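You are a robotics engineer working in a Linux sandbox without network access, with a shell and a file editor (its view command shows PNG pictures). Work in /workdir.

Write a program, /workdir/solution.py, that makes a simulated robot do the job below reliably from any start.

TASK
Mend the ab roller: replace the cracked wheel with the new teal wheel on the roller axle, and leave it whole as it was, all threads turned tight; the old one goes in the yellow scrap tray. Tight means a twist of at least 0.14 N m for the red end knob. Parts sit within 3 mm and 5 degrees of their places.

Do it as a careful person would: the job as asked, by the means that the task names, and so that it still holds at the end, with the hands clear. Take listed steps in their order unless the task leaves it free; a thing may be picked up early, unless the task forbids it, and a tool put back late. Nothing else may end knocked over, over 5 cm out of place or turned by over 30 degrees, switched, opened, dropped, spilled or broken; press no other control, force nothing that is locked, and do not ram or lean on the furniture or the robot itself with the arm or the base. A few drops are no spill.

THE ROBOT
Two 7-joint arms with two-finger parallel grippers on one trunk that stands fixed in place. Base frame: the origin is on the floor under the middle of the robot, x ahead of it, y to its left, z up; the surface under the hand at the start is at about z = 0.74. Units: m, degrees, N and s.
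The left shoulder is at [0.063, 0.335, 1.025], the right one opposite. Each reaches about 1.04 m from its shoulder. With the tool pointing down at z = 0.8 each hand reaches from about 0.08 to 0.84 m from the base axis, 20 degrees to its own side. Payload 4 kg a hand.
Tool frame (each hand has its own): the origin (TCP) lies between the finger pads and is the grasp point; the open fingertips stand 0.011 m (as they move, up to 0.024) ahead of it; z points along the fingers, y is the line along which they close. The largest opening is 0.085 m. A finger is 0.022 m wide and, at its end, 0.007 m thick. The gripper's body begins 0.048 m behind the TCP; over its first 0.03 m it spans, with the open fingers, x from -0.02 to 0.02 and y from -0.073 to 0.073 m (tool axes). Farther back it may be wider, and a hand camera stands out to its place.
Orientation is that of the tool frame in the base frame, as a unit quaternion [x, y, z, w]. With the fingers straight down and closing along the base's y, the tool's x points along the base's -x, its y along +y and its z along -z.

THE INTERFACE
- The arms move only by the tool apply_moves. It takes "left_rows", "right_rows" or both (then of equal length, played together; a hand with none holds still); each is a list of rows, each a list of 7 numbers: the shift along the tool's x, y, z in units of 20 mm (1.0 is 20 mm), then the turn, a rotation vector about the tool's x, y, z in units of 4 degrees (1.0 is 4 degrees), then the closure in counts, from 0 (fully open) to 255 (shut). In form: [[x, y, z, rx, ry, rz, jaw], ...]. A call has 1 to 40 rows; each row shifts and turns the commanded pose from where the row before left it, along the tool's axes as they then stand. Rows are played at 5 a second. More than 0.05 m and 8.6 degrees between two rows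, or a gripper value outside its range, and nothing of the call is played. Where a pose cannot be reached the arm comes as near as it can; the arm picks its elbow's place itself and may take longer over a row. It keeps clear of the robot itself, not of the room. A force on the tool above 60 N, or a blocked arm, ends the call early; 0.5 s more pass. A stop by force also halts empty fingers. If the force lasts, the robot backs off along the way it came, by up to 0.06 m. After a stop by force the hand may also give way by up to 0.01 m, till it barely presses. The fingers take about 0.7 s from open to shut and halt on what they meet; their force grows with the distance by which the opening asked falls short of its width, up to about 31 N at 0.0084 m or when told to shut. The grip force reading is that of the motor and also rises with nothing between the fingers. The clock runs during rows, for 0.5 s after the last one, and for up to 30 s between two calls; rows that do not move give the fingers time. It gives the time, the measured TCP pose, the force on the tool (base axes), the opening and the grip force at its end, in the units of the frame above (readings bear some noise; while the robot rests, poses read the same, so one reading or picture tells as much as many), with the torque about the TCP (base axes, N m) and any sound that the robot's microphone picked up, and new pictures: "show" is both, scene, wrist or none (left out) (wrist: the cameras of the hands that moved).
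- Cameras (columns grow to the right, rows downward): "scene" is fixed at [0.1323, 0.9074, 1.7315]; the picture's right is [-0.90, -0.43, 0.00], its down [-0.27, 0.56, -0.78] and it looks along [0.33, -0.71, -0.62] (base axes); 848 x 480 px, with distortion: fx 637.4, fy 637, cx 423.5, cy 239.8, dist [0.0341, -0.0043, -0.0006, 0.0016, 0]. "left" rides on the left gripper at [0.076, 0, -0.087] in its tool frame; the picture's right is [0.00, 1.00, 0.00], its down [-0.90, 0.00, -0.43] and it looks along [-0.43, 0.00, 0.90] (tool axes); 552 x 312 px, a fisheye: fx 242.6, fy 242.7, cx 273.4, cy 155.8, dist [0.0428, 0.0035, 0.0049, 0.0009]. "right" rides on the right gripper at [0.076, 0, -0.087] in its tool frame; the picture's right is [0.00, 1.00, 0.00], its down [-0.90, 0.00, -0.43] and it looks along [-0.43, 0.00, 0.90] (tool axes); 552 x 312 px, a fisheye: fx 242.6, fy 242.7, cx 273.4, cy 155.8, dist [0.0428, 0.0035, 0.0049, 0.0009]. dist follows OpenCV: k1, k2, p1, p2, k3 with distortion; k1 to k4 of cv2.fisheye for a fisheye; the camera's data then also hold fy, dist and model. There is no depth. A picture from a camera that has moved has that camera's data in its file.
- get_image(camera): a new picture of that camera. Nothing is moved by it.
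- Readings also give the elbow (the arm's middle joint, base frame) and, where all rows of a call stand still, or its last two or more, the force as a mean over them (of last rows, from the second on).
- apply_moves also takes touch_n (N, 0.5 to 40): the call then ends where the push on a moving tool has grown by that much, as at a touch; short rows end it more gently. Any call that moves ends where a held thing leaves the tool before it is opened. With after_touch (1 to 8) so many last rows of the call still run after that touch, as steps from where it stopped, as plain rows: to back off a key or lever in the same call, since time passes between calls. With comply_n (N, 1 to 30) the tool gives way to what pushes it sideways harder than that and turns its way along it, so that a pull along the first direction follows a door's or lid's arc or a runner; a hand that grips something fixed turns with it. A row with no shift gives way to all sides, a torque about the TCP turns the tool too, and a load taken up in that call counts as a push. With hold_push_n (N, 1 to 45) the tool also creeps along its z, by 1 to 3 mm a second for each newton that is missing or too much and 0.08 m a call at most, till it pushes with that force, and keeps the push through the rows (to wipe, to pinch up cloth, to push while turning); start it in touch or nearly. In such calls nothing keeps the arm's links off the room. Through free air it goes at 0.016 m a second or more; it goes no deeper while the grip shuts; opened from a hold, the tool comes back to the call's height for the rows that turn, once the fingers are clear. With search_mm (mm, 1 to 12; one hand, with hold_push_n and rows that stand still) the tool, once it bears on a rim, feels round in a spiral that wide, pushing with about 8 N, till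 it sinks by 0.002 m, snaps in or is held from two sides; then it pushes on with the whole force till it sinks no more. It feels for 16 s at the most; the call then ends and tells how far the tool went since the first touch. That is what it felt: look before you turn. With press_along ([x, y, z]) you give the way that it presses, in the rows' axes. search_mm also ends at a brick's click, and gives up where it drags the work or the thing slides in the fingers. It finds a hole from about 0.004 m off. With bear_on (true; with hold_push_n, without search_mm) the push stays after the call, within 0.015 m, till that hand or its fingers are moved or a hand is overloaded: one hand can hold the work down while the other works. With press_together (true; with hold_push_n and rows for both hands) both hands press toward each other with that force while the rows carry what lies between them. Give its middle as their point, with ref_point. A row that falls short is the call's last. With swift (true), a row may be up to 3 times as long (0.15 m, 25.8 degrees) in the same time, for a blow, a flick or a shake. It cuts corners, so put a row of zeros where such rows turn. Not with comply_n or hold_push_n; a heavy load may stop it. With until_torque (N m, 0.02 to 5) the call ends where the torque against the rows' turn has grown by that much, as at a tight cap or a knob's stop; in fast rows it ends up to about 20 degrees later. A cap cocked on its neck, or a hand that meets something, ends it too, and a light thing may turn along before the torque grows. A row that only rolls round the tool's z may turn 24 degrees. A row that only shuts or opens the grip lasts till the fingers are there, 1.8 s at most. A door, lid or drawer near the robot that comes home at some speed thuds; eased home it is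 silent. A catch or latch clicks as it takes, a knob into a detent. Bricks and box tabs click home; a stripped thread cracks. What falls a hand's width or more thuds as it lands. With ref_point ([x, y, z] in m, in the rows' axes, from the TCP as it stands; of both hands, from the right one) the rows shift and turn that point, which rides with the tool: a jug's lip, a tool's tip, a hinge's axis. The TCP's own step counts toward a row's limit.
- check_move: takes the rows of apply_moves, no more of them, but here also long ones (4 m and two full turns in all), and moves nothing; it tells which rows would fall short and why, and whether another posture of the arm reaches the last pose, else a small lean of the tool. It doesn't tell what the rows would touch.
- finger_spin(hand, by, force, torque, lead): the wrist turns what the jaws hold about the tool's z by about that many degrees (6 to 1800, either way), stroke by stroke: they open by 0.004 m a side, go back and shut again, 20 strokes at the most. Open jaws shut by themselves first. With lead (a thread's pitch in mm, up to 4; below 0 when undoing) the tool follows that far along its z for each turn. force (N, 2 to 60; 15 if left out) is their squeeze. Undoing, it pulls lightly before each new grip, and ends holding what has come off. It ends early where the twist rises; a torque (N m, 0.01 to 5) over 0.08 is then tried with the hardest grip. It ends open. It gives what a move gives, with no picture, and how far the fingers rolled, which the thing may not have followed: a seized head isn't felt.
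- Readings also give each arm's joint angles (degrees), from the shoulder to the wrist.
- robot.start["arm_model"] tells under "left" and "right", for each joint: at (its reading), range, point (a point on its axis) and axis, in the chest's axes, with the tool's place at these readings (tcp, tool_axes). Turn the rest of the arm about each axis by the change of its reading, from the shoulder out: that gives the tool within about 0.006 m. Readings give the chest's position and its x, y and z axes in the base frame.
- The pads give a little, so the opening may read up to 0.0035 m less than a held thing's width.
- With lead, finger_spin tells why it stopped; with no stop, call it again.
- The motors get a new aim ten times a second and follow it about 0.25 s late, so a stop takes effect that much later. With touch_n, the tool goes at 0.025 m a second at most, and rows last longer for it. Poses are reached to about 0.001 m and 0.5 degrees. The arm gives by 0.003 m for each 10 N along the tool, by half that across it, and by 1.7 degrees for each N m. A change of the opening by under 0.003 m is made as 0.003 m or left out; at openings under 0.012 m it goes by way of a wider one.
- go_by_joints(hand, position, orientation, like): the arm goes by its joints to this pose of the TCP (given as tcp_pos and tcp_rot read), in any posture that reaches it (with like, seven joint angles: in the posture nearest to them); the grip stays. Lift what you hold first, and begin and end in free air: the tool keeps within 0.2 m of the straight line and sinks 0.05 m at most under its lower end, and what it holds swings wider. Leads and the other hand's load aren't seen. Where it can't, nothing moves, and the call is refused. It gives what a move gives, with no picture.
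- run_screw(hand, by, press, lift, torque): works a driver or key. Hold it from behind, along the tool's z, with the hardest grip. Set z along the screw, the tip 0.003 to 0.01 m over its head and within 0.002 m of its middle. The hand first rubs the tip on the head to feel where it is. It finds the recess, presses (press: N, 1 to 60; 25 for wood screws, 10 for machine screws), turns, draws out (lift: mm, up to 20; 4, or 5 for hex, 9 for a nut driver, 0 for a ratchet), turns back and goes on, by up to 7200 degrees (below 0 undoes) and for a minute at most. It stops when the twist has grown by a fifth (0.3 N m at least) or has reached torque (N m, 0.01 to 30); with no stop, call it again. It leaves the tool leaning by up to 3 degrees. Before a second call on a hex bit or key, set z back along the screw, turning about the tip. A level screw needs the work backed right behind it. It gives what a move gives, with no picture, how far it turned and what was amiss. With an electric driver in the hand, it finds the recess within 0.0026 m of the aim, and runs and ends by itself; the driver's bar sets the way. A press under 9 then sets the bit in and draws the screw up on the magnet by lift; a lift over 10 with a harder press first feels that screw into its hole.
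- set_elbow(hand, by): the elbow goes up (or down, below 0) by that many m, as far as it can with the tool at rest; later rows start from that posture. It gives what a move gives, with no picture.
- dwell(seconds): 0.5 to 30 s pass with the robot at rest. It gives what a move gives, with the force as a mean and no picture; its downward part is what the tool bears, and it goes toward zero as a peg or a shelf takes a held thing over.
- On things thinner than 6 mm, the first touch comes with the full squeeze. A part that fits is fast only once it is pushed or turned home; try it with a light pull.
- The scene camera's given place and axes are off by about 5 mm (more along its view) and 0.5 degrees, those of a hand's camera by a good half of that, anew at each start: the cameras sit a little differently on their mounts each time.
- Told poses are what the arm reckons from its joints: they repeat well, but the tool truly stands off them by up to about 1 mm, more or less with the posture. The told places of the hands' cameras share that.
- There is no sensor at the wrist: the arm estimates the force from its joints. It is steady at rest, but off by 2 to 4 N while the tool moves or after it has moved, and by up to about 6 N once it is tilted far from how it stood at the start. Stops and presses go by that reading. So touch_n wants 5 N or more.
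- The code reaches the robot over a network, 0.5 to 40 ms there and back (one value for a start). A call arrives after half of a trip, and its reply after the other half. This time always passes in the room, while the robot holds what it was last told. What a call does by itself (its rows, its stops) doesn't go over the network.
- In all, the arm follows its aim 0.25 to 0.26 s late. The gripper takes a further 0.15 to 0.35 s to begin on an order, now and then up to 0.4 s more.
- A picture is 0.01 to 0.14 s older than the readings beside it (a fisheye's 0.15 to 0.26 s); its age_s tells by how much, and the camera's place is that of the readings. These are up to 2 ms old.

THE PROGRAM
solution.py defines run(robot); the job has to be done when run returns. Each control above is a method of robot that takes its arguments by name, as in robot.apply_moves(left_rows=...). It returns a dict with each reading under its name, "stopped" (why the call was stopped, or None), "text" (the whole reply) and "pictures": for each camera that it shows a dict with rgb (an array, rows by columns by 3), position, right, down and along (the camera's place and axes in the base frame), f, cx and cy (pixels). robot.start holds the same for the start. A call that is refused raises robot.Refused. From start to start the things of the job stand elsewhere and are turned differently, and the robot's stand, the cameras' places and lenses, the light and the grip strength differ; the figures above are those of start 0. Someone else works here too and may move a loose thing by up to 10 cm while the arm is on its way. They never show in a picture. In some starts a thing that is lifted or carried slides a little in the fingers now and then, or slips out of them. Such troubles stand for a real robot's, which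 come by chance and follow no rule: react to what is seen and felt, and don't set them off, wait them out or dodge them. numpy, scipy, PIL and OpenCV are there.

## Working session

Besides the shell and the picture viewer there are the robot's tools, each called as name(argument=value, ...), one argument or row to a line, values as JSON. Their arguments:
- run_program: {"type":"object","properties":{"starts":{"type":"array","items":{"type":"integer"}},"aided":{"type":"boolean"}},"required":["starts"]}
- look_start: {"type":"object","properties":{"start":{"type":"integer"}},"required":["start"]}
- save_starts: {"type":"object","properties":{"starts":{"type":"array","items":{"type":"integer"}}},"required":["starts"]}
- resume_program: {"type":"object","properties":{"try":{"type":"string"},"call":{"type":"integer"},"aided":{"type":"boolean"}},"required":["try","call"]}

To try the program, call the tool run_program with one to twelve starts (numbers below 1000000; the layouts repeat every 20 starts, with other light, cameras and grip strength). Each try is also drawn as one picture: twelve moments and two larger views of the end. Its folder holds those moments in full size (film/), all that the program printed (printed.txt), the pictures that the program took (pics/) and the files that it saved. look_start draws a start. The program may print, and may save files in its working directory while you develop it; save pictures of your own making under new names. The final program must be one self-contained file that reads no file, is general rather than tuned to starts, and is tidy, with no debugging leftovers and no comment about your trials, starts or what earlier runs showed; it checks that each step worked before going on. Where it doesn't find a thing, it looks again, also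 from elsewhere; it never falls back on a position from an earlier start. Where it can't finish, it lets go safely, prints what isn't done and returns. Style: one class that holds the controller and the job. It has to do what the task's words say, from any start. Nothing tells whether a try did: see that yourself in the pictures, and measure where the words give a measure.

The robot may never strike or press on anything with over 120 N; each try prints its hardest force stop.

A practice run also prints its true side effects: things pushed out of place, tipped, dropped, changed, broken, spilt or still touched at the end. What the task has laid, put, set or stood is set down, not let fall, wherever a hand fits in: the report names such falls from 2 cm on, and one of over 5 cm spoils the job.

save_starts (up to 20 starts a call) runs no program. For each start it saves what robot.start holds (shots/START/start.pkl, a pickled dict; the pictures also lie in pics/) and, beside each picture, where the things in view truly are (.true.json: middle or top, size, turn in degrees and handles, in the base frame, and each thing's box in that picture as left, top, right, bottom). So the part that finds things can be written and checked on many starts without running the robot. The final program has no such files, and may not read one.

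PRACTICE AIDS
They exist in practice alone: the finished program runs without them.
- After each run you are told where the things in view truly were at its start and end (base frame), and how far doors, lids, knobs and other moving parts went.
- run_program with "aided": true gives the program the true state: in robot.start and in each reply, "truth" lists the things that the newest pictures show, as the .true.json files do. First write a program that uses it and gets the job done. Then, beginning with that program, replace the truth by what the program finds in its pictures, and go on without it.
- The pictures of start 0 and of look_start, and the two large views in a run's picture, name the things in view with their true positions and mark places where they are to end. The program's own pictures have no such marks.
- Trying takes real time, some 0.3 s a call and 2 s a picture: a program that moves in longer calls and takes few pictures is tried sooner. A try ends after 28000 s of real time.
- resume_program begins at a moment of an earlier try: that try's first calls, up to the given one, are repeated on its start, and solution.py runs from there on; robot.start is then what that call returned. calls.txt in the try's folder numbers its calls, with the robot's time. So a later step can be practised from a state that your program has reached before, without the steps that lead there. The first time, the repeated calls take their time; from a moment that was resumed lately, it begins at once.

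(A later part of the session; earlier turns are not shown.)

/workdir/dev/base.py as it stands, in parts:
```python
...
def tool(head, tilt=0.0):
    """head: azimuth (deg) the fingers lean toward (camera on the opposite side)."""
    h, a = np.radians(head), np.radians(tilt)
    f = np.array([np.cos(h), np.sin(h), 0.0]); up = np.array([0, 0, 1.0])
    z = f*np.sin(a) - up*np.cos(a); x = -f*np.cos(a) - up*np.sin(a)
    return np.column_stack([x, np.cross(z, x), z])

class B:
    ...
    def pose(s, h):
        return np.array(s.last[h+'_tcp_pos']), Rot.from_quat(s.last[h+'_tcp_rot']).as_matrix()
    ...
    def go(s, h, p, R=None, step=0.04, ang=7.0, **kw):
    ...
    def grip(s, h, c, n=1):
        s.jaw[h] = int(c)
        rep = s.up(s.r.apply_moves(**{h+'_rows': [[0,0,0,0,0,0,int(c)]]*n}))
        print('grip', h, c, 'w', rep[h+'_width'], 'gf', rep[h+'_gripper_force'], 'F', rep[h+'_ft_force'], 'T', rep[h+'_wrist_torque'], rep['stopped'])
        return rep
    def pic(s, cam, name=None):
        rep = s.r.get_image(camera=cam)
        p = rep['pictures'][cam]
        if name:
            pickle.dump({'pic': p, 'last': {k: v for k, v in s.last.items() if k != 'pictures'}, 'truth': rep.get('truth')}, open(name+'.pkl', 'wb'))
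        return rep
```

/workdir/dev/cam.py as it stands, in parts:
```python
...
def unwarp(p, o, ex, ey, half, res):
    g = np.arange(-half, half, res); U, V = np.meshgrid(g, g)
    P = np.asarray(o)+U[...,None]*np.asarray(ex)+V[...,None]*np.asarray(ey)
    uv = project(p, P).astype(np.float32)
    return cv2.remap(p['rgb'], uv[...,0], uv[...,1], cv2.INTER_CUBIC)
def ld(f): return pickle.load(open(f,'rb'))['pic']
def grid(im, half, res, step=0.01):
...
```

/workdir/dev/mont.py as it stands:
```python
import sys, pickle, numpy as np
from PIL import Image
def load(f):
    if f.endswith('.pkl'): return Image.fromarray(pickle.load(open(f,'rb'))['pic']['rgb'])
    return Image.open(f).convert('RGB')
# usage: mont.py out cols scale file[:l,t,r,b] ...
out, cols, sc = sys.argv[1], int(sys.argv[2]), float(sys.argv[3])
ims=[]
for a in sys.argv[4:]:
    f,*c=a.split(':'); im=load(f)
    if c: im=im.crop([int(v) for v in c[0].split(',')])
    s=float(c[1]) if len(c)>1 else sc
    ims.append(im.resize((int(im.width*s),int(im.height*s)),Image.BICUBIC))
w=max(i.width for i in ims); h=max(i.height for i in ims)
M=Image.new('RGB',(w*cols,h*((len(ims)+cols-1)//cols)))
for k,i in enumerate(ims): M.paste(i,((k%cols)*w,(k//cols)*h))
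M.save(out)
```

```bash
cd /workdir/runs/003_start16; grep -E "TRUE|^go|^\{" printed.txt | cut -c1-330 | sed -e "s/'right_//g" | head -22; python3 /workdir/dev/mont.py /tmp/m.png 2 1.5 k0.pkl k0l.pkl k20.pkl k20l.pkl
```

```text
go left [0.45 0.2  1.15] err [0.1 0.9 0.2] ang 0.32 F [-1.4, 1.2, 1.3] T [-0.19, -0.18, -0.12] w 0.0853 stop None J [13.7, -0.7, -7.1, 91.4, 3.9, 69.9, 168.2]
go left [0.54 0.08 1.03] err [-0.1 -1.4  0.5] ang 0.41 F [-0.4, 2.4, -0.4] T [-0.04, 0.05, -0.06] w 0.0853 stop None J [132.2, -62.4, 79.6, 117.8, 78.6, 32.4, 158.8]
go right [ 0.54 -0.02  1.08] err [0.5 0.  0.5] ang 0.22 F [-1.1, 2.0, -1.0] T [-0.18, -0.47, 0.18] w 0.0853 stop None J [19.1, 42.4, -38.5, 44.5, 25.0, 99.2, 114.5]
go right [ 0.54  -0.02   1.046] err [-0.4 -0.4  0.1] ang 0.12 F [-0.4, 0.8, -0.4] T [0.1, -0.22, 0.17] w 0.0525 stop None J [17.2, 42.2, -38.6, 52.0, 24.8, 92.4, 113.1]
    TRUE red end knob [0.54, -0.02, 1.033] yaw -90.0 tilt 0 [1.024, 1.042]
{'stopped': None, 't': 51.9, tcp_pos': [0.5403, -0.02, 1.0484], tcp_rot': [0.173, 0.985, 0.002, 0.001], ft_force': [-0.9, 2.5, -0.8], mean force': [-0.9, 2.64, -0.82], wrist_torque': [-0.25, -0.09, 0.03], width': 0.0487, gripper_force': 0.0, 'fingers rolled': -360.0, 'strokes': 3}
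    TRUE red end knob [0.54, -0.02, 1.034] yaw -90.0 tilt 0 [1.025, 1.043]
{'stopped': None, 't': 90.7, tcp_pos': [0.5402, -0.0211, 1.0503], tcp_rot': [0.174, 0.985, -0.001, -0.004], ft_force': [-1.3, 0.4, 0.0], mean force': [-1.2, 0.31, -0.23], wrist_torque': [0.05, -0.28, -0.14], width': 0.0487, gripper_force': 0.1, 'fingers rolled': -360.0, 'strokes':
    TRUE red end knob [0.54, -0.021, 1.035] yaw -90.0 tilt 0 [1.026, 1.044]
{'stopped': None, 't': 129.1, tcp_pos': [0.5396, -0.021, 1.0521], tcp_rot': [0.173, 0.985, 0.001, 0.002], ft_force': [-0.7, 0.8, -0.2], mean force': [-0.84, 0.87, -0.14], wrist_torque': [0.16, -0.04, -0.16], width': 0.0487, gripper_force': 0.0, 'fingers rolled': -360.0, 'strokes':
    TRUE red end knob [0.54, -0.021, 1.036] yaw -90.0 tilt 0 [1.027, 1.045]
{'stopped': None, 't': 168.1, tcp_pos': [0.5395, -0.0218, 1.0538], tcp_rot': [0.175, 0.984, 0.006, -0.001], ft_force': [-1.2, 2.4, -0.2], mean force': [-1.23, 2.46, -0.19], wrist_torque': [-0.23, 0.01, -0.11], width': 0.0487, gripper_force': 0.0, 'fingers rolled': -360.0, 'strokes
    TRUE red end knob [0.54, -0.021, 1.037] yaw -91.0 tilt 0 [1.028, 1.046]
{'stopped': None, 't': 206.4, tcp_pos': [0.5409, -0.0224, 1.0555], tcp_rot': [0.177, 0.984, 0.003, -0.007], ft_force': [-1.8, 0.9, 0.0], mean force': [-1.8, 0.98, 0.12], wrist_torque': [0.03, -0.28, -0.15], width': 0.0487, gripper_force': 0.0, 'fingers rolled': -360.0, 'strokes': 
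    TRUE red end knob [0.54, -0.021, 1.039] yaw -91.0 tilt 0 [1.03, 1.048]
{'stopped': None, 't': 244.3, tcp_pos': [0.5418, -0.0239, 1.0571], tcp_rot': [0.176, 0.984, -0.001, -0.011], ft_force': [0.1, 0.3, 0.7], mean force': [-0.04, 0.26, 0.47], wrist_torque': [0.02, -0.08, -0.03], width': 0.0487, gripper_force': 0.1, 'fingers rolled': -360.0, 'strokes':
    TRUE red end knob [0.54, -0.02, 1.04] yaw -92.0 tilt 0 [1.031, 1.049]
{'stopped': 'it has come off its thread and is still held', 't': 264.6, tcp_pos': [0.5425, -0.0236, 1.0643], tcp_rot': [-0.256, 0.967, 0.001, -0.01], ft_force': [-0.3, -0.2, 0.8], wrist_torque': [0.18, 0.0, -0.2], width': 0.0328, gripper_force': 28.6, 'fingers rolled': -230.0, 'strokes':
    TRUE red end knob [0.54, -0.025, 1.049] yaw 138.0 tilt 2 [1.039, 1.059]
go right [ 0.5425 -0.0236  1.0943] err [0.1 0.6 0. ] ang 0.14 F [-1.4, 0.0, -0.1] T [0.15, -0.15, -0.17] w 0.0328 stop None J [19.7, 43.8, -39.8, 39.2, 26.4, 103.8, 165.4]
    TRUE red end knob [0.54, -0.024, 1.079] yaw 138.0 tilt 2 [1.069, 1.089]
    TRUE roller axle [0.54, -0.02, 0.894] yaw 1.0 tilt 0 [0.753, 1.034]
```

View /tmp/m.png

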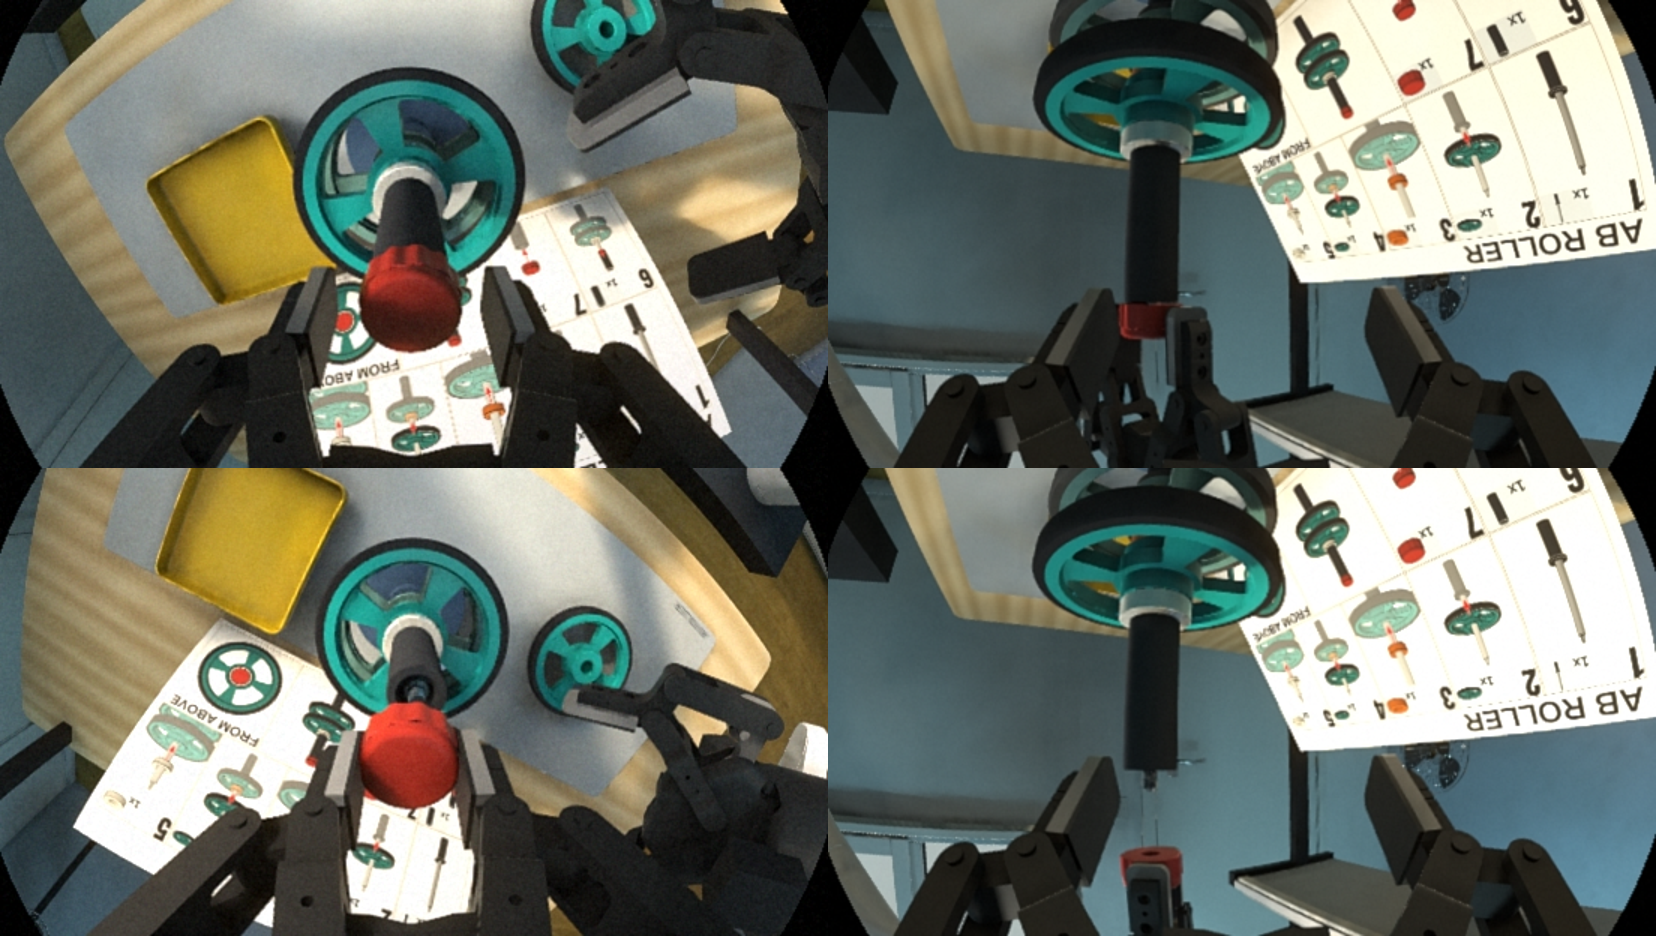

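```bash
cd /workdir; tail -4 runs/003_start16/calls.txt; cat >> dev/base.py <<'EOF'
def tr(rep, name):
    for t in rep.get('truth') or []:
        if name in t['name']: print('    TRUE', t['name'], t.get('centre'), 'yaw', t.get('yaw'), 'tilt', t.get('tilt'), t.get('foot_top_z'))
def short(rep, h='right'):
    o = 'left' if h == 'right' else 'right'
    return {k.replace(h+'_',''): v for k, v in rep.items() if k not in ('truth', 'pictures', 'text') and not k.startswith((o, 'chest', h+'_elbow', h+'_joint', h+'_mean'))}
Z = np.array([0, 0, 1.0])
def tcp_for(corner, R, w):
    tip = 0.011 + np.sqrt(0.0571**2-(w/2-0.005)**2) - 0.043
    return np.asarray(corner) - R@np.array([0.011, 0, tip])
def quat(R): return [float(v) for v in Rot.from_matrix(R).as_quat()]
EOF
cat > dev/e3.py <<'EOF'
def run(robot):
    b = B(robot); b.jaw['right'] = 255; h = 'right'
    A = np.array([0.54, -0.02, 0])
    b.go('left', A+[-0.04, 0.16, 1.03], tool(-40, 45))
    b.go(h, [0.38, -0.10, 1.09], tool(-10))
    b.go(h, [0.38, -0.10, 0.79], tool(-10))
    b.go(h, [0.38, -0.10, 0.765], step=0.004, touch_n=6)
    b.grip(h, 100); b.pic(h, 'p0')
    b.go(h, [0.38, -0.10, 0.82]); tr(b.pic(h, 'p1'), 'knob')
    b.go(h, [0.45, -0.2, 1.1])
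    rep = b.up(robot.go_by_joints(hand=h, position=[0.5, -0.2, 1.1], orientation=quat(tool(90, 40)), like=[10, 20, 0, 90, 40, 60, -110])); print(short(rep), rep['right_joint angles'])
    R = tool(90, 40)
    def take(name, z, w, zfoot, spot, k):
        b.grip(h, 60)
        p = tcp_for(A+Z*z, R, w)
        b.go(h, p+[0, -0.06, 0.06], R)
        b.go(h, p+[0, 0, 0.012], R, step=0.02); b.go(h, p, R, step=0.005, touch_n=6)
        b.pic(h, f'{k}a'); b.grip(h, 255); b.pic(h, f'{k}b'); tr(b.pic('left', f'{k}bl'), name)
        up = 1.034-zfoot+0.015
        b.go(h, p+Z*up/2, R, step=0.01, touch_n=10); rep = b.pic('left'); tr(rep, name); tr(rep, 'axle')
        b.go(h, p+Z*up, R, step=0.01, touch_n=10)
        print(short(robot.dwell(seconds=0.5)))
        b.pic(h, f'{k}c'); tr(b.pic('left', f'{k}cl'), name)
        q = p+np.array([*spot, 0])-A
        b.go(h, q+Z*up, R)
        b.go(h, q+Z*(0.748-zfoot+0.012), R)
        b.go(h, q+Z*(0.748-zfoot-0.006), R, step=0.004, touch_n=6)
        b.grip(h, 60); b.go(h, b.pose(h)[0]+[0, -0.02, 0.06], R); tr(b.pic(h, f'{k}d'), name)
        b.go(h, [*b.pose(h)[0][:2], 1.05], R)
    take('grip', 0.99, 0.03, 0.938, (0.37, -0.18), 'g')
    take('collar', 0.9275, 0.042, 0.926, (0.37, -0.29), 'c')
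    take('teal', 0.916, 0.042, 0.892, (0.38, -0.415), 'w')
    take('spacer', 0.8795, 0.038, 0.878, (0.55, -0.39), 's')
EOF
cat dev/base.py dev/e3.py > solution.py
```

```text
21 264.6 s get_image
22 265.9 s apply_moves
23 265.9 s get_image
24 265.9 s get_image
```

resume_program(
  try="003_start16",
  call=22,
  aided=true,
)

```text
start 16: the program ran to its end; ended at 395 s after 94 calls; force stops 0; side effects: none; picture: runs/004_start16/film.png
truly, at the start (base frame, m): teal wheel middle [0.488, 0.208, 0.765], turned -3.0 degrees; orange spacer middle [0.54, -0.02, 0.885], turned -90.0 degrees; teal wheel middle [0.54, -0.02, 0.909], turned -90.0 degrees; white collar middle [0.54, -0.02, 0.932], turned -90.0 degrees; black grip middle [0.54, -0.02, 0.98], turned -90.0 degrees; red end knob middle [0.54, -0.02, 1.033], turned -90.0 degrees; cracked wheel middle [0.54, -0.02, 0.861], turned -90.0 degrees; scrap top [0.55, -0.235, 0.752], turned -90.0 degrees; roller axle middle [0.54, -0.02, 0.894], turned -90.0 degrees; yellow scrap tray middle [0.55, -0.235, 0.762], turned -90.0 degrees
truly, at the end (base frame, m): teal wheel middle [0.488, 0.208, 0.765], turned -3.0 degrees; orange spacer middle [0.55, -0.39, 0.755], turned 0.0 degrees; teal wheel middle [0.381, -0.415, 0.765], turned 0.0 degrees; white collar middle [0.37, -0.292, 0.754], turned 0.0 degrees; black grip middle [0.371, -0.182, 0.79], turned 0.0 degrees; red end knob middle [0.378, -0.101, 0.757], turned 98.0 degrees; cracked wheel middle [0.539, -0.02, 0.861], turned 0.0 degrees; scrap top [0.55, -0.235, 0.752], turned -90.0 degrees; roller axle middle [0.54, -0.02, 0.894], turned 1.0 degrees; repair stand middle [0.54, -0.02, 0.773], turned -90.0 degrees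; ab roller board middle [0.49, -0.02, 0.744], turned -90.0 degrees; yellow scrap tray middle [0.55, -0.235, 0.762], turned -90.0 degrees; leaflet middle [0.765, -0.02, 0.873], turned -90.0 degrees
op None J [-4.4, 33.3, -14.5, 92.3, -39.3, 56.1, -74.8]
go right [ 0.54   -0.0266  0.9165] err [ 0.  -0.   0.1] ang 0.18 F [0.9, 1.2, 1.0] T [-0.03, -0.29, 0.1] w 0.0655 stop None J [1.4, 38.6, -17.0, 93.6, -40.9, 46.1, -75.7]
go right [ 0.54   -0.0266  0.9045] err [-0.3  0.3 -0.1] ang 0.22 F [1.4, 1.2, 0.7] T [0.11, -0.07, 0.27] w 0.0655 stop None J [1.2, 39.7, -17.3, 94.4, -41.5, 44.5, -74.3]
grip right 255 w 0.038 gf 28.3 F [0.3, 1.2, 0.9] T [0.03, -0.2, 0.03] None
    TRUE orange spacer [0.54, -0.02, 0.885] yaw 0.0 tilt 0 [0.878, 0.892]
go right [ 0.54   -0.0266  0.99  ] err [ 0.8  0.1 -0.1] ang 0.34 F [-1.7, 2.2, 1.2] T [-0.16, -0.35, -0.41] w 0.038 stop None J [3.0, 32.5, -14.5, 88.1, -38.2, 55.5, -84.0]
    TRUE orange spacer [0.541, -0.021, 0.97] yaw -1.0 tilt 0 [0.963, 0.977]
    TRUE roller axle [0.54, -0.02, 0.894] yaw 1.0 tilt 0 [0.753, 1.035]
go right [ 0.54   -0.0266  1.0755] err [-0.1 -0.3 -0.1] ang 0.44 F [-0.4, 0.6, 0.8] T [-0.14, -0.2, -0.41] w 0.038 stop None J [4.0, 27.5, -13.0, 79.4, -35.8, 66.5, -92.1]
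{'stopped': None, 't': 384.3, 'tcp_pos': [0.5399, -0.0268, 1.075], 'tcp_rot': [0.666, -0.662, -0.241, -0.244], 'ft_force': [-0.5, 1.4, 1.5], 'wrist_torque': [-0.33, -0.22, -0.38], 'width': 0.038, 'gripper_force': 28.9}
    TRUE orange spacer [0.54, -0.021, 1.055] yaw 0.0 tilt 1 [1.048, 1.062]
go right [ 0.55   -0.3966  1.0755] err [-2.1 -0.4 -0.1] ang 0.29 F [-0.8, 1.8, 1.7] T [-0.22, -0.36, -0.13] w 0.038 stop None J [-31.9, 36.0, -6.2, 64.0, -32.0, 98.5, -63.1]
go right [ 0.55   -0.3966  0.7865] err [-1. -0.  0.] ang 0.70 F [0.3, 1.1, 0.0] T [-0.07, -0.05, 0.09] w 0.038 stop None J [-32.5, 56.5, -6.8, 82.6, -32.4, 65.7, -42.8]
go right [ 0.55   -0.3966  0.7685] err [-0.4  0.9  6.4] ang 0.35 F [1.0, 1.6, 3.0] T [-0.28, -0.04, 0.31] w 0.038 stop stopped in row 5 (right hand): the force on the tool changed by as much as was asked; the commanded pose now lies on the row's line, as far along as the tool got J [-32.1, 57.5, -6.7, 82.4, -32.2, 64.6, -42.0]
grip right 60 w 0.0647 gf 0.1 F [1.2, 1.6, 2.2] T [-0.27, -0.04, 0.32] None
go right [ 0.5496 -0.4157  0.8349] err [-0.7  0.2 -1. ] ang 0.26 F [0.5, 2.3, 0.9] T [-0.16, -0.05, -0.15] w 0.0647 stop None J [-33.7, 52.7, -6.1, 79.8, -31.2, 72.2, -44.5]
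    TRUE orange spacer [0.55, -0.39, 0.755] yaw 0.0 tilt 0 [0.748, 0.762]
go right [ 0.5489 -0.4155  1.05  ] err [0.1 0.  0.5] ang 0.18 F [0.2, -0.1, 0.6] T [-0.1, -0.21, -0.2] w 0.0647 stop None J [-33.0, 38.1, -5.3, 64.7, -31.6, 97.2, -60.1]
```

```bash
cd /workdir/runs/004_start16; cut -c1-230 printed.txt | sed -e 's/stopped in row/STOP row/; s/(right hand): the force.*//; s/ stop None//; s/ ang [0-9.]*//; s/ T \[[^]]*\]//' | head -78 | grep -vE "w 0.06[0-9]* J" | cut -c1-150; python3 /workdir/dev/mont.py /tmp/m.png 3 1 gb.pkl gbl.pkl gcl.pkl cb.pkl cbl.pkl ccl.pkl wb.pkl wbl.pkl wc.pkl sb.pkl sbl.pkl sc.pkl
```

```text
go left [0.5  0.14 1.03] err [0.2 0.1 0. ] F [-0.2, 3.0, 0.2] w 0.0853 J [123.0, -43.1, 75.8, 125.7, 77.3, 36.4, 131.6]
go right [ 0.38 -0.1   1.09] err [ 0.1 -1.2 -0.3] F [-0.6, 1.4, -0.4] w 0.0328 J [6.0, 14.6, -38.4, 85.0, 8.8, 83.5, 125.6]
go right [ 0.38 -0.1   0.79] err [ 0.8 -0.1  0.2] F [-1.5, 0.7, 0.2] w 0.0328 J [16.9, 37.7, -26.3, 115.0, 29.2, 33.6, 107.1]
go right [ 0.38  -0.1    0.765] err [ 0.1 -0.9  7.7] F [-0.5, -0.1, 1.1] w 0.0328 stop STOP row 6 
grip right 100 w 0.0516 gf 0.1 F [0.1, 0.7, 0.5] None
go right [ 0.38 -0.1   0.82] err [-0.3  0.4  0.7] F [-1.1, 0.2, -1.9] w 0.0516 J [15.3, 34.3, -29.2, 113.6, 26.9, 38.8, 108.5]
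    TRUE red end knob [0.378, -0.101, 0.757] yaw 98.0 tilt 0 [0.748, 0.766]
go right [ 0.45 -0.2   1.1 ] err [ 1.3 -1.4 -0.2] F [-0.9, 2.3, 0.0] w 0.0516 J [-9.6, 17.3, -39.1, 80.1, 11.3, 86.3, 141.3]
{'stopped': None, 't': 289.3, 'tcp_pos': [0.5002, -0.2002, 1.1], 'tcp_rot': [0.667, -0.662, -0.24, -0.242], 'ft_force': [-0.1, 1.0, 0.2], 'wrist_torqu
grip right 60 w 0.0655 gf 0.0 F [0.8, 1.7, -0.2] None
grip right 255 w 0.0299 gf 28.8 F [0.1, 0.2, 2.2] None
    TRUE black grip [0.54, -0.02, 0.98] yaw 0.0 tilt 0 [0.938, 1.023]
go right [ 0.54   -0.0271  1.0711] err [ 0.  -0.3  0.4] F [-0.5, 1.9, 0.1] w 0.0299 J [-3.8, 29.3, -25.9, 79.5, -28.6, 63.2, -97.4]
    TRUE black grip [0.54, -0.021, 1.036] yaw -1.0 tilt 0 [0.994, 1.079]
    TRUE roller axle [0.54, -0.021, 0.894] yaw 1.0 tilt 0 [0.753, 1.035]
go right [ 0.54   -0.0271  1.1266] err [-0.4 -0.6 -0.1] F [-1.1, 1.8, -1.3] w 0.0299 J [-3.1, 27.3, -25.3, 72.2, -28.2, 70.9, -101.6]
{'stopped': None, 't': 304.3, 'tcp_pos': [0.5397, -0.0278, 1.1261], 'tcp_rot': [0.665, -0.663, -0.243, -0.244], 'ft_force': [-1.0, 2.0, -1.2], 'wrist_
    TRUE black grip [0.54, -0.022, 1.091] yaw 0.0 tilt 0 [1.048, 1.133]
go right [ 0.37   -0.1871  1.1266] err [ 0.2  0.5 -0. ] F [0.7, 1.9, 2.2] w 0.0299 J [-29.4, 2.3, -19.6, 103.1, -39.0, 84.4, -73.0]
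go right [ 0.37   -0.1871  0.8376] err [-0.8 -0.9 -0.4] F [-0.1, 0.7, 0.7] w 0.0299 J [-29.5, 36.5, -25.4, 130.5, -51.1, 32.7, -34.6]
go right [ 0.37   -0.1871  0.8196] err [ 0.7 -0.2  6.4] F [0.4, 2.0, 2.2] w 0.0299 stop STOP row 5 
grip right 60 w 0.0647 gf 0.0 F [0.2, 2.6, 1.7] None
    TRUE black grip [0.371, -0.182, 0.79] yaw 0.0 tilt 0 [0.748, 0.833]
grip right 60 w 0.0647 gf 0.2 F [-0.2, 1.2, 0.6] None
grip right 255 w 0.042 gf 29.4 F [1.1, 0.5, 2.2] None
    TRUE white collar [0.54, -0.02, 0.932] yaw 0.0 tilt 0 [0.926, 0.938]
go right [ 0.54   -0.0262  1.0135] err [0.9 0.2 0.3] F [0.0, 2.4, 1.1] w 0.042 J [-2.0, 32.5, -22.8, 85.0, -31.9, 57.1, -90.2]
    TRUE white collar [0.541, -0.02, 0.994] yaw 0.0 tilt 1 [0.988, 1.0]
    TRUE roller axle [0.54, -0.02, 0.894] yaw 1.0 tilt 0 [0.753, 1.035]
go right [ 0.54   -0.0262  1.075 ] err [-0.3  0.5 -0.1] F [0.1, 2.6, -0.3] w 0.042 J [-1.0, 28.3, -21.6, 79.3, -30.8, 64.2, -95.9]
{'stopped': None, 't': 329.0, 'tcp_pos': [0.5399, -0.026, 1.0745], 'tcp_rot': [-0.665, 0.665, 0.239, 0.242], 'ft_force': [0.3, 2.6, -0.4], 'wrist_torq
    TRUE white collar [0.54, -0.021, 1.055] yaw 0.0 tilt 0 [1.049, 1.061]
go right [ 0.37   -0.2962  1.075 ] err [-1.4 -0.4  0.7] F [-0.9, 2.3, 0.8] w 0.042 J [-37.7, 9.1, -10.6, 105.2, -33.5, 87.1, -54.8]
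go right [ 0.37   -0.2962  0.786 ] err [-1.2 -1.1 -0.7] F [-1.5, 1.9, 1.0] w 0.042 J [-39.4, 44.8, -15.2, 124.8, -41.0, 38.7, -25.0]
go right [ 0.37   -0.2962  0.768 ] err [ 0.4 -0.8  5.9] F [0.1, 0.3, 2.4] w 0.042 stop STOP row 5 
grip right 60 w 0.0647 gf 0.2 F [0.2, 0.5, 2.1] None
    TRUE white collar [0.37, -0.292, 0.754] yaw 0.0 tilt 0 [0.748, 0.76]
grip right 60 w 0.0647 gf 0.0 F [0.5, 1.4, -0.6] None
grip right 255 w 0.0441 gf 28.7 F [0.0, 0.8, 0.6] None
    TRUE teal wheel [0.488, 0.208, 0.765] yaw -3.0 tilt 0 [0.748, 0.782]
    TRUE teal wheel [0.54, -0.02, 0.909] yaw 0.0 tilt 0 [0.892, 0.926]
go right [ 0.54   -0.0262  1.019 ] err [-0.3  0.2  0.4] F [-0.1, 2.4, -2.8] w 0.0441 J [1.1, 31.0, -18.0, 85.0, -34.4, 58.4, -89.2]
    TRUE teal wheel [0.488, 0.208, 0.765] yaw -3.0 tilt 0 [0.748, 0.782]
    TRUE teal wheel [0.54, -0.02, 0.987] yaw 0.0 tilt 1 [0.968, 1.006]
    TRUE roller axle [0.54, -0.02, 0.894] yaw 1.0 tilt 0 [0.753, 1.034]
go right [ 0.54   -0.0262  1.0975] err [ 0.6 -0.1 -0.1] F [-0.7, 2.2, -1.3] w 0.0441 J [0.5, 27.5, -18.9, 76.2, -32.2, 68.2, -96.8]
{'stopped': None, 't': 354.5, 'tcp_pos': [0.5404, -0.026, 1.097], 'tcp_rot': [0.664, -0.664, -0.243, -0.243], 'ft_force': [-0.8, 2.8, -1.6], 'wrist_to
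    TRUE teal wheel [0.488, 0.208, 0.765] yaw -3.0 tilt 0 [0.748, 0.782]
    TRUE teal wheel [0.541, -0.02, 1.065] yaw 0.0 tilt 0 [1.047, 1.082]
go right [ 0.38   -0.4212  1.0975] err [-0.4  1.3 -0.4] F [-0.5, 1.4, -1.7] w 0.0441 J [-44.6, 18.1, -3.2, 88.7, -28.4, 100.6, -47.3]
go right [ 0.38   -0.4212  0.8085] err [ 0.5 -0.3  0.4] F [-0.1, -0.2, -2.9] w 0.0441 J [-46.0, 44.2, -5.4, 109.4, -29.8, 58.6, -25.7]
go right [ 0.38   -0.4212  0.7905] err [ 0.8 -0.2  7.1] F [0.8, 1.8, -2.1] w 0.0441 stop STOP row 5 
grip right 60 w 0.0655 gf 0.2 F [1.5, 2.0, -0.4] None
    TRUE teal wheel [0.488, 0.208, 0.765] yaw -3.0 tilt 0 [0.748, 0.782]
    TRUE teal wheel [0.381, -0.415, 0.765] yaw 0.0 tilt 0 [0.748, 0.782]
grip right 60 w 0.0655 gf 0.1 F [-1.0, -0.1, 0.7] None
grip right 255 w 0.038 gf 28.3 F [0.3, 1.2, 0.9] None
    TRUE orange spacer [0.54, -0.02, 0.885] yaw 0.0 tilt 0 [0.878, 0.892]
go right [ 0.54   -0.0266  0.99  ] err [ 0.8  0.1 -0.1] F [-1.7, 2.2, 1.2] w 0.038 J [3.0, 32.5, -14.5, 88.1, -38.2, 55.5, -84.0]
    TRUE orange spacer [0.541, -0.021, 0.97] yaw -1.0 tilt 0 [0.963, 0.977]
```

View /tmp/m.png

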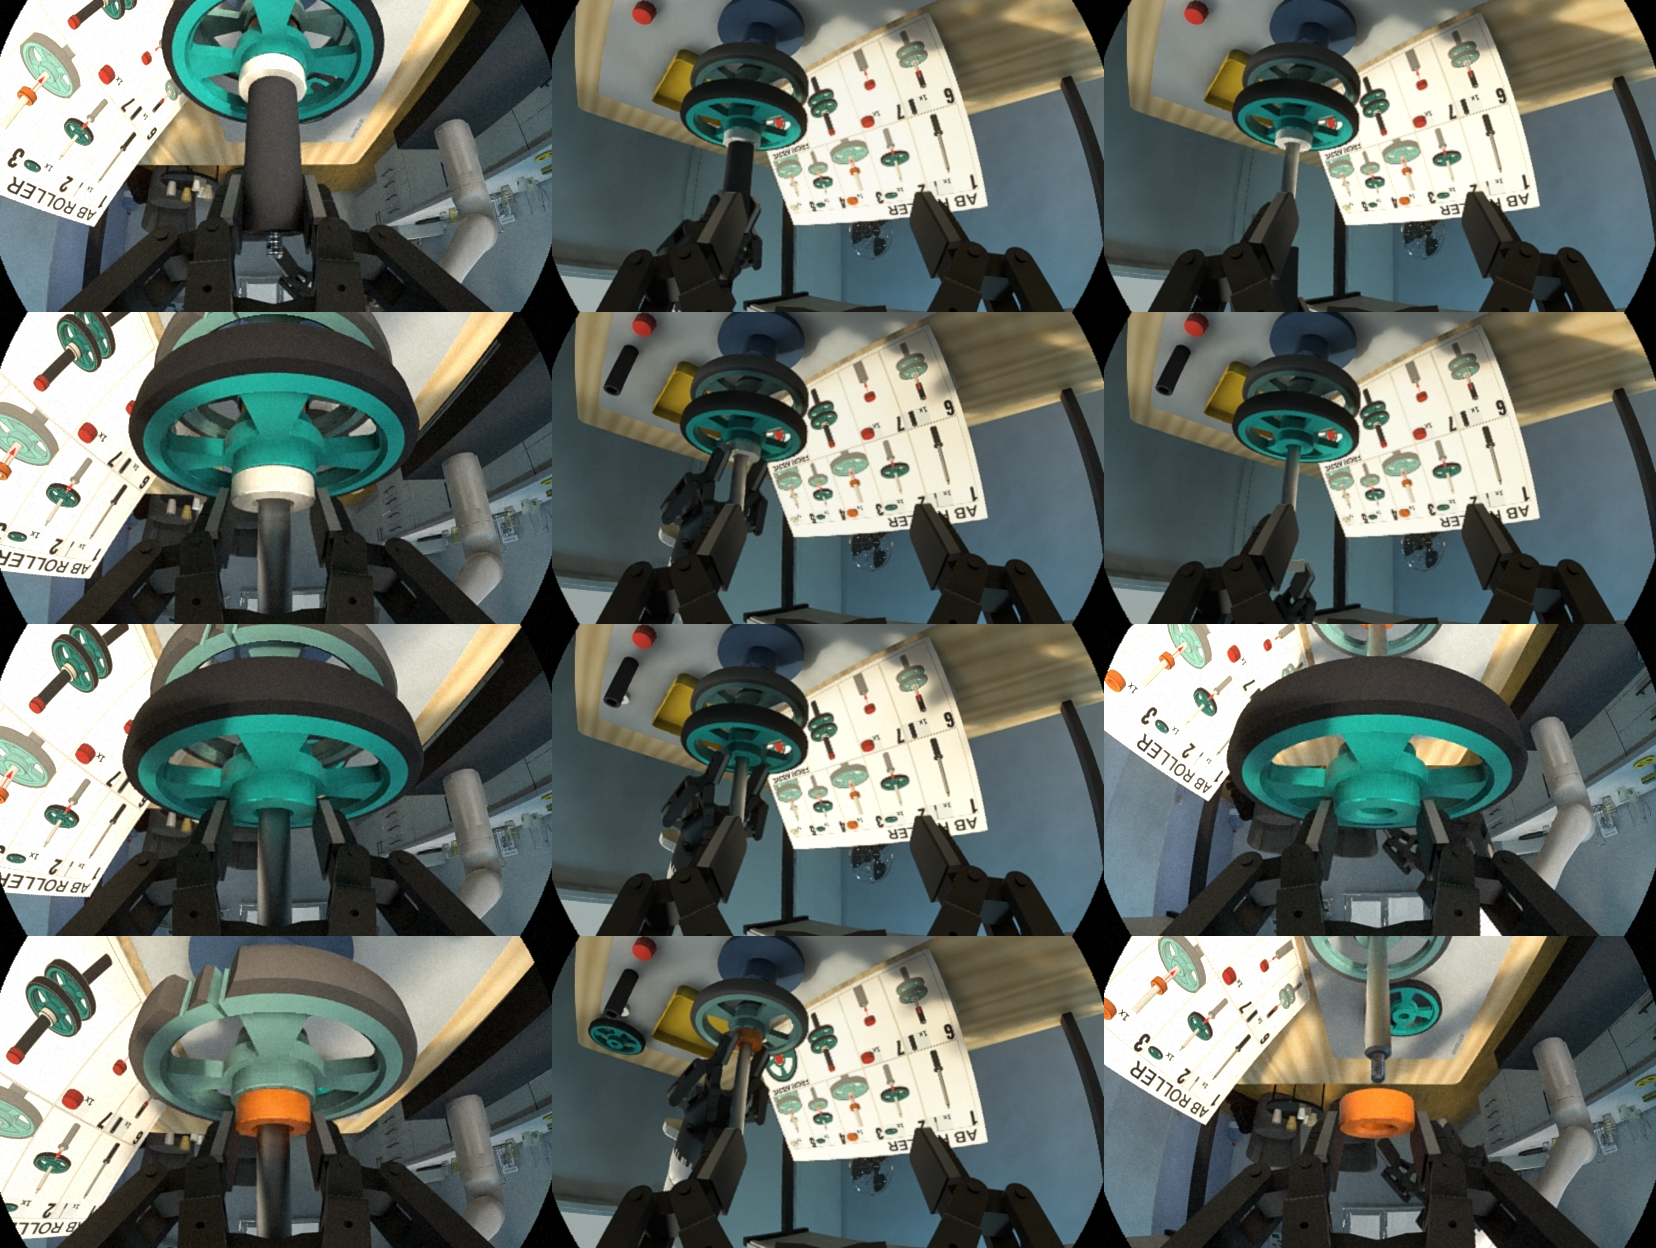

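```bash
cd /workdir/runs/004_start16; tail -3 calls.txt; python3 -c "
import sys; sys.path.insert(0,'/workdir/dev')
from cam import *
from PIL import Image
g=lambda im:(255*(im/255.)**0.6).astype(np.uint8)
out=[]
for f,o in (('sc.pkl',[0.54,-0.02,1.035]),('gb.pkl',[0.54,-0.02,1.02])):
    p=ld(f); o=np.array(o); d=o-p['position']; print(p['position']); d[2]=0; d/=np.linalg.norm(d)
    out.append(grid(g(unwarp(p,o,[d[1],-d[0],0],[0,0,-1],0.03,0.00012)),0.03,0.00012,0.005))
out.append(grid(g(unwarp(ld('wd.pkl'),[0.381,-0.415,0.774],[0,1,0],[1,0,0],0.08,0.00032)),0.08,0.00032))
Image.fromarray(np.hstack([o[:500,:500] for o in out])).save('/tmp/m.png')
"
cd /workdir; cat > dev/e4.py <<'EOF'
def run(robot):
    b = B(robot); b.jaw['right'] = 60; h = 'right'
    A = np.array([0.54, -0.02, 0]); R = tool(90, 40)
    def pick(xy, z, w):
        p = tcp_for([*xy, z], R, w)
        b.go(h, [p[0], p[1], 1.10], R) if np.linalg.norm(np.array(xy)-A[:2]) > 0.02 else b.go(h, p+[0, -0.06, 0.06], R)
        b.go(h, p+[0, 0, 0.012], R); b.go(h, p, R, step=0.005, touch_n=6); b.grip(h, 255)
        return p
    def put_on(name, xy, dz, w, seat, offs, k):
        p = pick(xy, 0.748+dz, w)
        b.go(h, p+Z*0.30, R)
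        q = tcp_for(A+Z*dz, R, w)
        for o in offs:
            o = np.array([*o, 0])/1000
            b.go(h, q+o+Z*1.045, R); b.pic(h, k+'0')
            print('OFFSET', o)
            rep = b.go(h, q+o+Z*1.005, R, step=0.004, touch_n=6); tr(b.pic(h), name); tr(b.pic('left'), 'axle')
        b.go(h, q+Z*(seat+0.012), R, step=0.01, touch_n=10)
        b.go(h, q+Z*(seat-0.006), R, step=0.004, touch_n=6)
        b.grip(h, 60); b.go(h, b.pose(h)[0]+[0, -0.06, 0.06], R); tr(b.pic(h, k+'1'), name)
        b.go(h, [*b.pose(h)[0][:2], 1.10], R)
    p = pick(A[:2], 0.868, 0.044)
    b.go(h, p+Z*0.205, R, step=0.01, touch_n=10); b.pic(h, 'x0')
    q = p+[0.01, -0.215, 0]
    b.go(h, q+Z*0.205, R); b.go(h, q+Z*(0.752-0.844+0.015), R); b.pic(h, 'x1'); b.pic('scene', 'x1s')
    b.go(h, q+Z*(0.752-0.844-0.006), R, step=0.004, touch_n=6)
    b.grip(h, 60); b.go(h, b.pose(h)[0]+[0, -0.02, 0.06], R); tr(b.pic(h, 'x2'), 'cracked')
    b.go(h, [*b.pose(h)[0][:2], 1.10], R)
    put_on('teal', (0.381, -0.415), 0.024, 0.044, 0.844, [(2, 0), (0, 3), (0, -4), (5, 0), (0, 0)], 'w')
    put_on('spacer', (0.55, -0.39), 0.0015, 0.038, 0.878, [(2, 0), (0, 3), (0, -4), (0, 0)], 's')
    put_on('collar', (0.37, -0.292), 0.0015, 0.042, 0.892, [(2, 0), (0, 3), (0, 0)], 'c')
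    put_on('grip', (0.371, -0.182), 0.052, 0.030, 0.904, [(2, 0), (0, 3), (0, 0)], 'g')
EOF
cat dev/base.py dev/e4.py > solution.py
```

```text
114 393.5 s apply_moves
115 393.5 s get_image
116 395.2 s apply_moves
[ 0.5396 -0.1402  1.0913]
[ 0.5397 -0.1395  1.0324]
```

View /tmp/m.png

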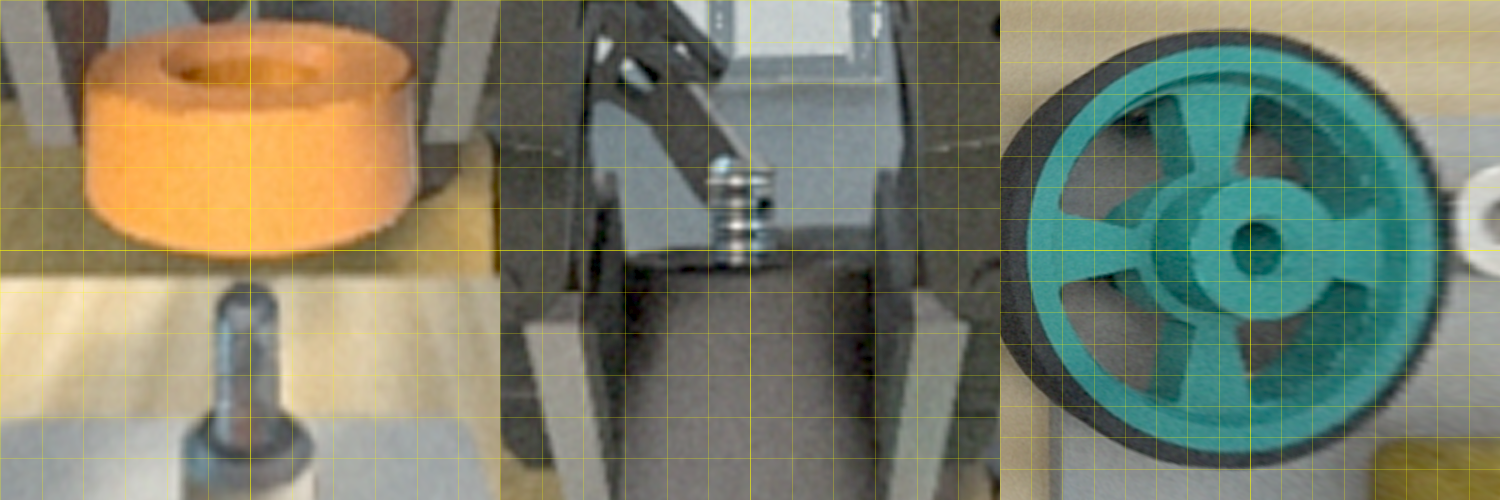

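resume_program(
  try="004_start16",
  call=94,
  aided=true,
)

```text
start 16: the program ran to its end; ended at 522 s after 134 calls; force stops 0; side effects: none; picture: runs/005_start16/film.png
truly, at the start (base frame, m): teal wheel middle [0.488, 0.208, 0.765], turned -3.0 degrees; orange spacer middle [0.54, -0.02, 0.885], turned -90.0 degrees; teal wheel middle [0.54, -0.02, 0.909], turned -90.0 degrees; white collar middle [0.54, -0.02, 0.932], turned -90.0 degrees; black grip middle [0.54, -0.02, 0.98], turned -90.0 degrees; red end knob middle [0.54, -0.02, 1.033], turned -90.0 degrees; cracked wheel middle [0.54, -0.02, 0.861], turned -90.0 degrees; scrap top [0.55, -0.235, 0.752], turned -90.0 degrees; roller axle middle [0.54, -0.02, 0.894], turned -90.0 degrees; yellow scrap tray middle [0.55, -0.235, 0.762], turned -90.0 degrees
truly, at the end (base frame, m): teal wheel middle [0.488, 0.208, 0.765], turned -3.0 degrees; orange spacer middle [0.54, -0.019, 0.885], turned -1.0 degrees; teal wheel middle [0.55, -0.218, 0.769], turned -1.0 degrees; white collar middle [0.541, -0.019, 0.898], turned 0.0 degrees; black grip middle [0.541, -0.02, 0.946], turned 0.0 degrees; red end knob middle [0.378, -0.101, 0.757], turned 98.0 degrees; cracked wheel middle [0.54, -0.019, 0.861], turned -1.0 degrees; scrap top [0.55, -0.232, 0.752], turned -90.0 degrees; roller axle middle [0.54, -0.02, 0.894], turned 1.0 degrees; repair stand middle [0.54, -0.02, 0.773], turned -90.0 degrees; ab roller board middle [0.49, -0.02, 0.744], turned -90.0 degrees; leaflet middle [0.765, -0.02, 0.873], turned -90.0 degrees; yellow scrap tray middle [0.55, -0.232, 0.762], turned -90.0 degrees
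 0.   ]
go right [ 0.542  -0.0271  1.0826] err [ 0.1  0.7 10.5] ang 0.29 F [-1.1, 1.5, 0.3] T [-0.11, -0.16, -0.47] w 0.0293 stop stopped in row 10 (right hand): the force on the tool changed by as much as was asked; the commanded pose now lies on the row's line, as far along as the tool got J [5.4, 27.3, -10.8, 76.1, -36.1, 70.1, -93.9]
    TRUE black grip [0.542, -0.02, 1.058] yaw 0.0 tilt 0 [1.015, 1.1]
    TRUE roller axle [0.541, -0.02, 0.894] yaw 1.0 tilt 0 [0.753, 1.035]
go right [ 0.54   -0.0241  1.1226] err [-0.3 -0.7  0.2] ang 0.29 F [-2.0, 2.0, 0.6] T [-0.35, -0.36, -0.33] w 0.0299 stop None J [5.9, 26.1, -10.5, 72.4, -35.5, 73.7, -97.0]
OFFSET [0.    0.003 0.   ]
go right [ 0.54   -0.0241  1.0826] err [0.9 1.  0.9] ang 0.26 F [1.0, -0.4, 0.4] T [-0.13, -0.06, -0.16] w 0.0299 stop None J [5.9, 27.2, -10.7, 78.0, -36.5, 68.0, -93.2]
    TRUE black grip [0.541, -0.017, 1.048] yaw 0.0 tilt 0 [1.006, 1.091]
    TRUE roller axle [0.541, -0.019, 0.894] yaw 1.0 tilt 0 [0.753, 1.035]
go right [ 0.54   -0.0271  1.1226] err [-0.6 -0.3 -0. ] ang 0.24 F [1.5, 1.9, 0.3] T [-0.16, 0.03, 0.07] w 0.0299 stop None J [5.9, 25.7, -10.2, 73.0, -35.8, 73.5, -96.9]
OFFSET [0. 0. 0.]
go right [ 0.54   -0.0271  1.0826] err [ 0.4  0.3 -1.2] ang 0.24 F [-0.2, 0.9, 1.0] T [-0.25, -0.21, 0.16] w 0.0299 stop None J [5.5, 27.1, -10.5, 78.5, -36.9, 68.0, -92.5]
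    TRUE black grip [0.541, -0.021, 1.046] yaw 0.0 tilt 0 [1.004, 1.089]
    TRUE roller axle [0.54, -0.02, 0.894] yaw 1.0 tilt 0 [0.753, 1.035]
go right [ 0.54   -0.0271  0.9936] err [ 0.9 -0.2 -0. ] ang 0.29 F [-1.4, 2.4, 2.1] T [-0.54, -0.26, -0.08] w 0.0299 stop None J [4.5, 32.1, -11.7, 87.6, -39.8, 57.2, -82.6]
go right [ 0.54   -0.0271  0.9756] err [0.1 0.3 6.2] ang 0.56 F [0.1, 1.3, 2.3] T [-0.11, -0.08, 0.04] w 0.0299 stop stopped in row 5 (right hand): the force on the tool changed by as much as was asked; the commanded pose now lies on the row's line, as far along as the tool got J [4.3, 32.7, -12.1, 89.2, -40.7, 55.2, -80.6]
grip right 60 w 0.0647 gf 0.1 F [0.1, 0.7, 0.5] T [-0.06, -0.09, 0.06] None
go right [ 0.5406 -0.0878  1.0418] err [-0.6  0.1 -0.3] ang 0.43 F [0.1, 1.8, 2.1] T [-0.36, 0.0, 0.02] w 0.0647 stop None J [-1.2, 27.5, -9.9, 85.2, -38.2, 67.0, -82.3]
    TRUE black grip [0.541, -0.02, 0.946] yaw 0.0 tilt 0 [0.904, 0.989]
go right [ 0.54   -0.0877  1.1   ] err [ 0.1 -0.1  0.1] ang 0.16 F [0.5, 0.9, -2.2] T [0.32, -0.14, -0.07] w 0.0647 stop None J [-0.8, 25.1, -9.3, 77.9, -37.1, 74.9, -88.1]
```

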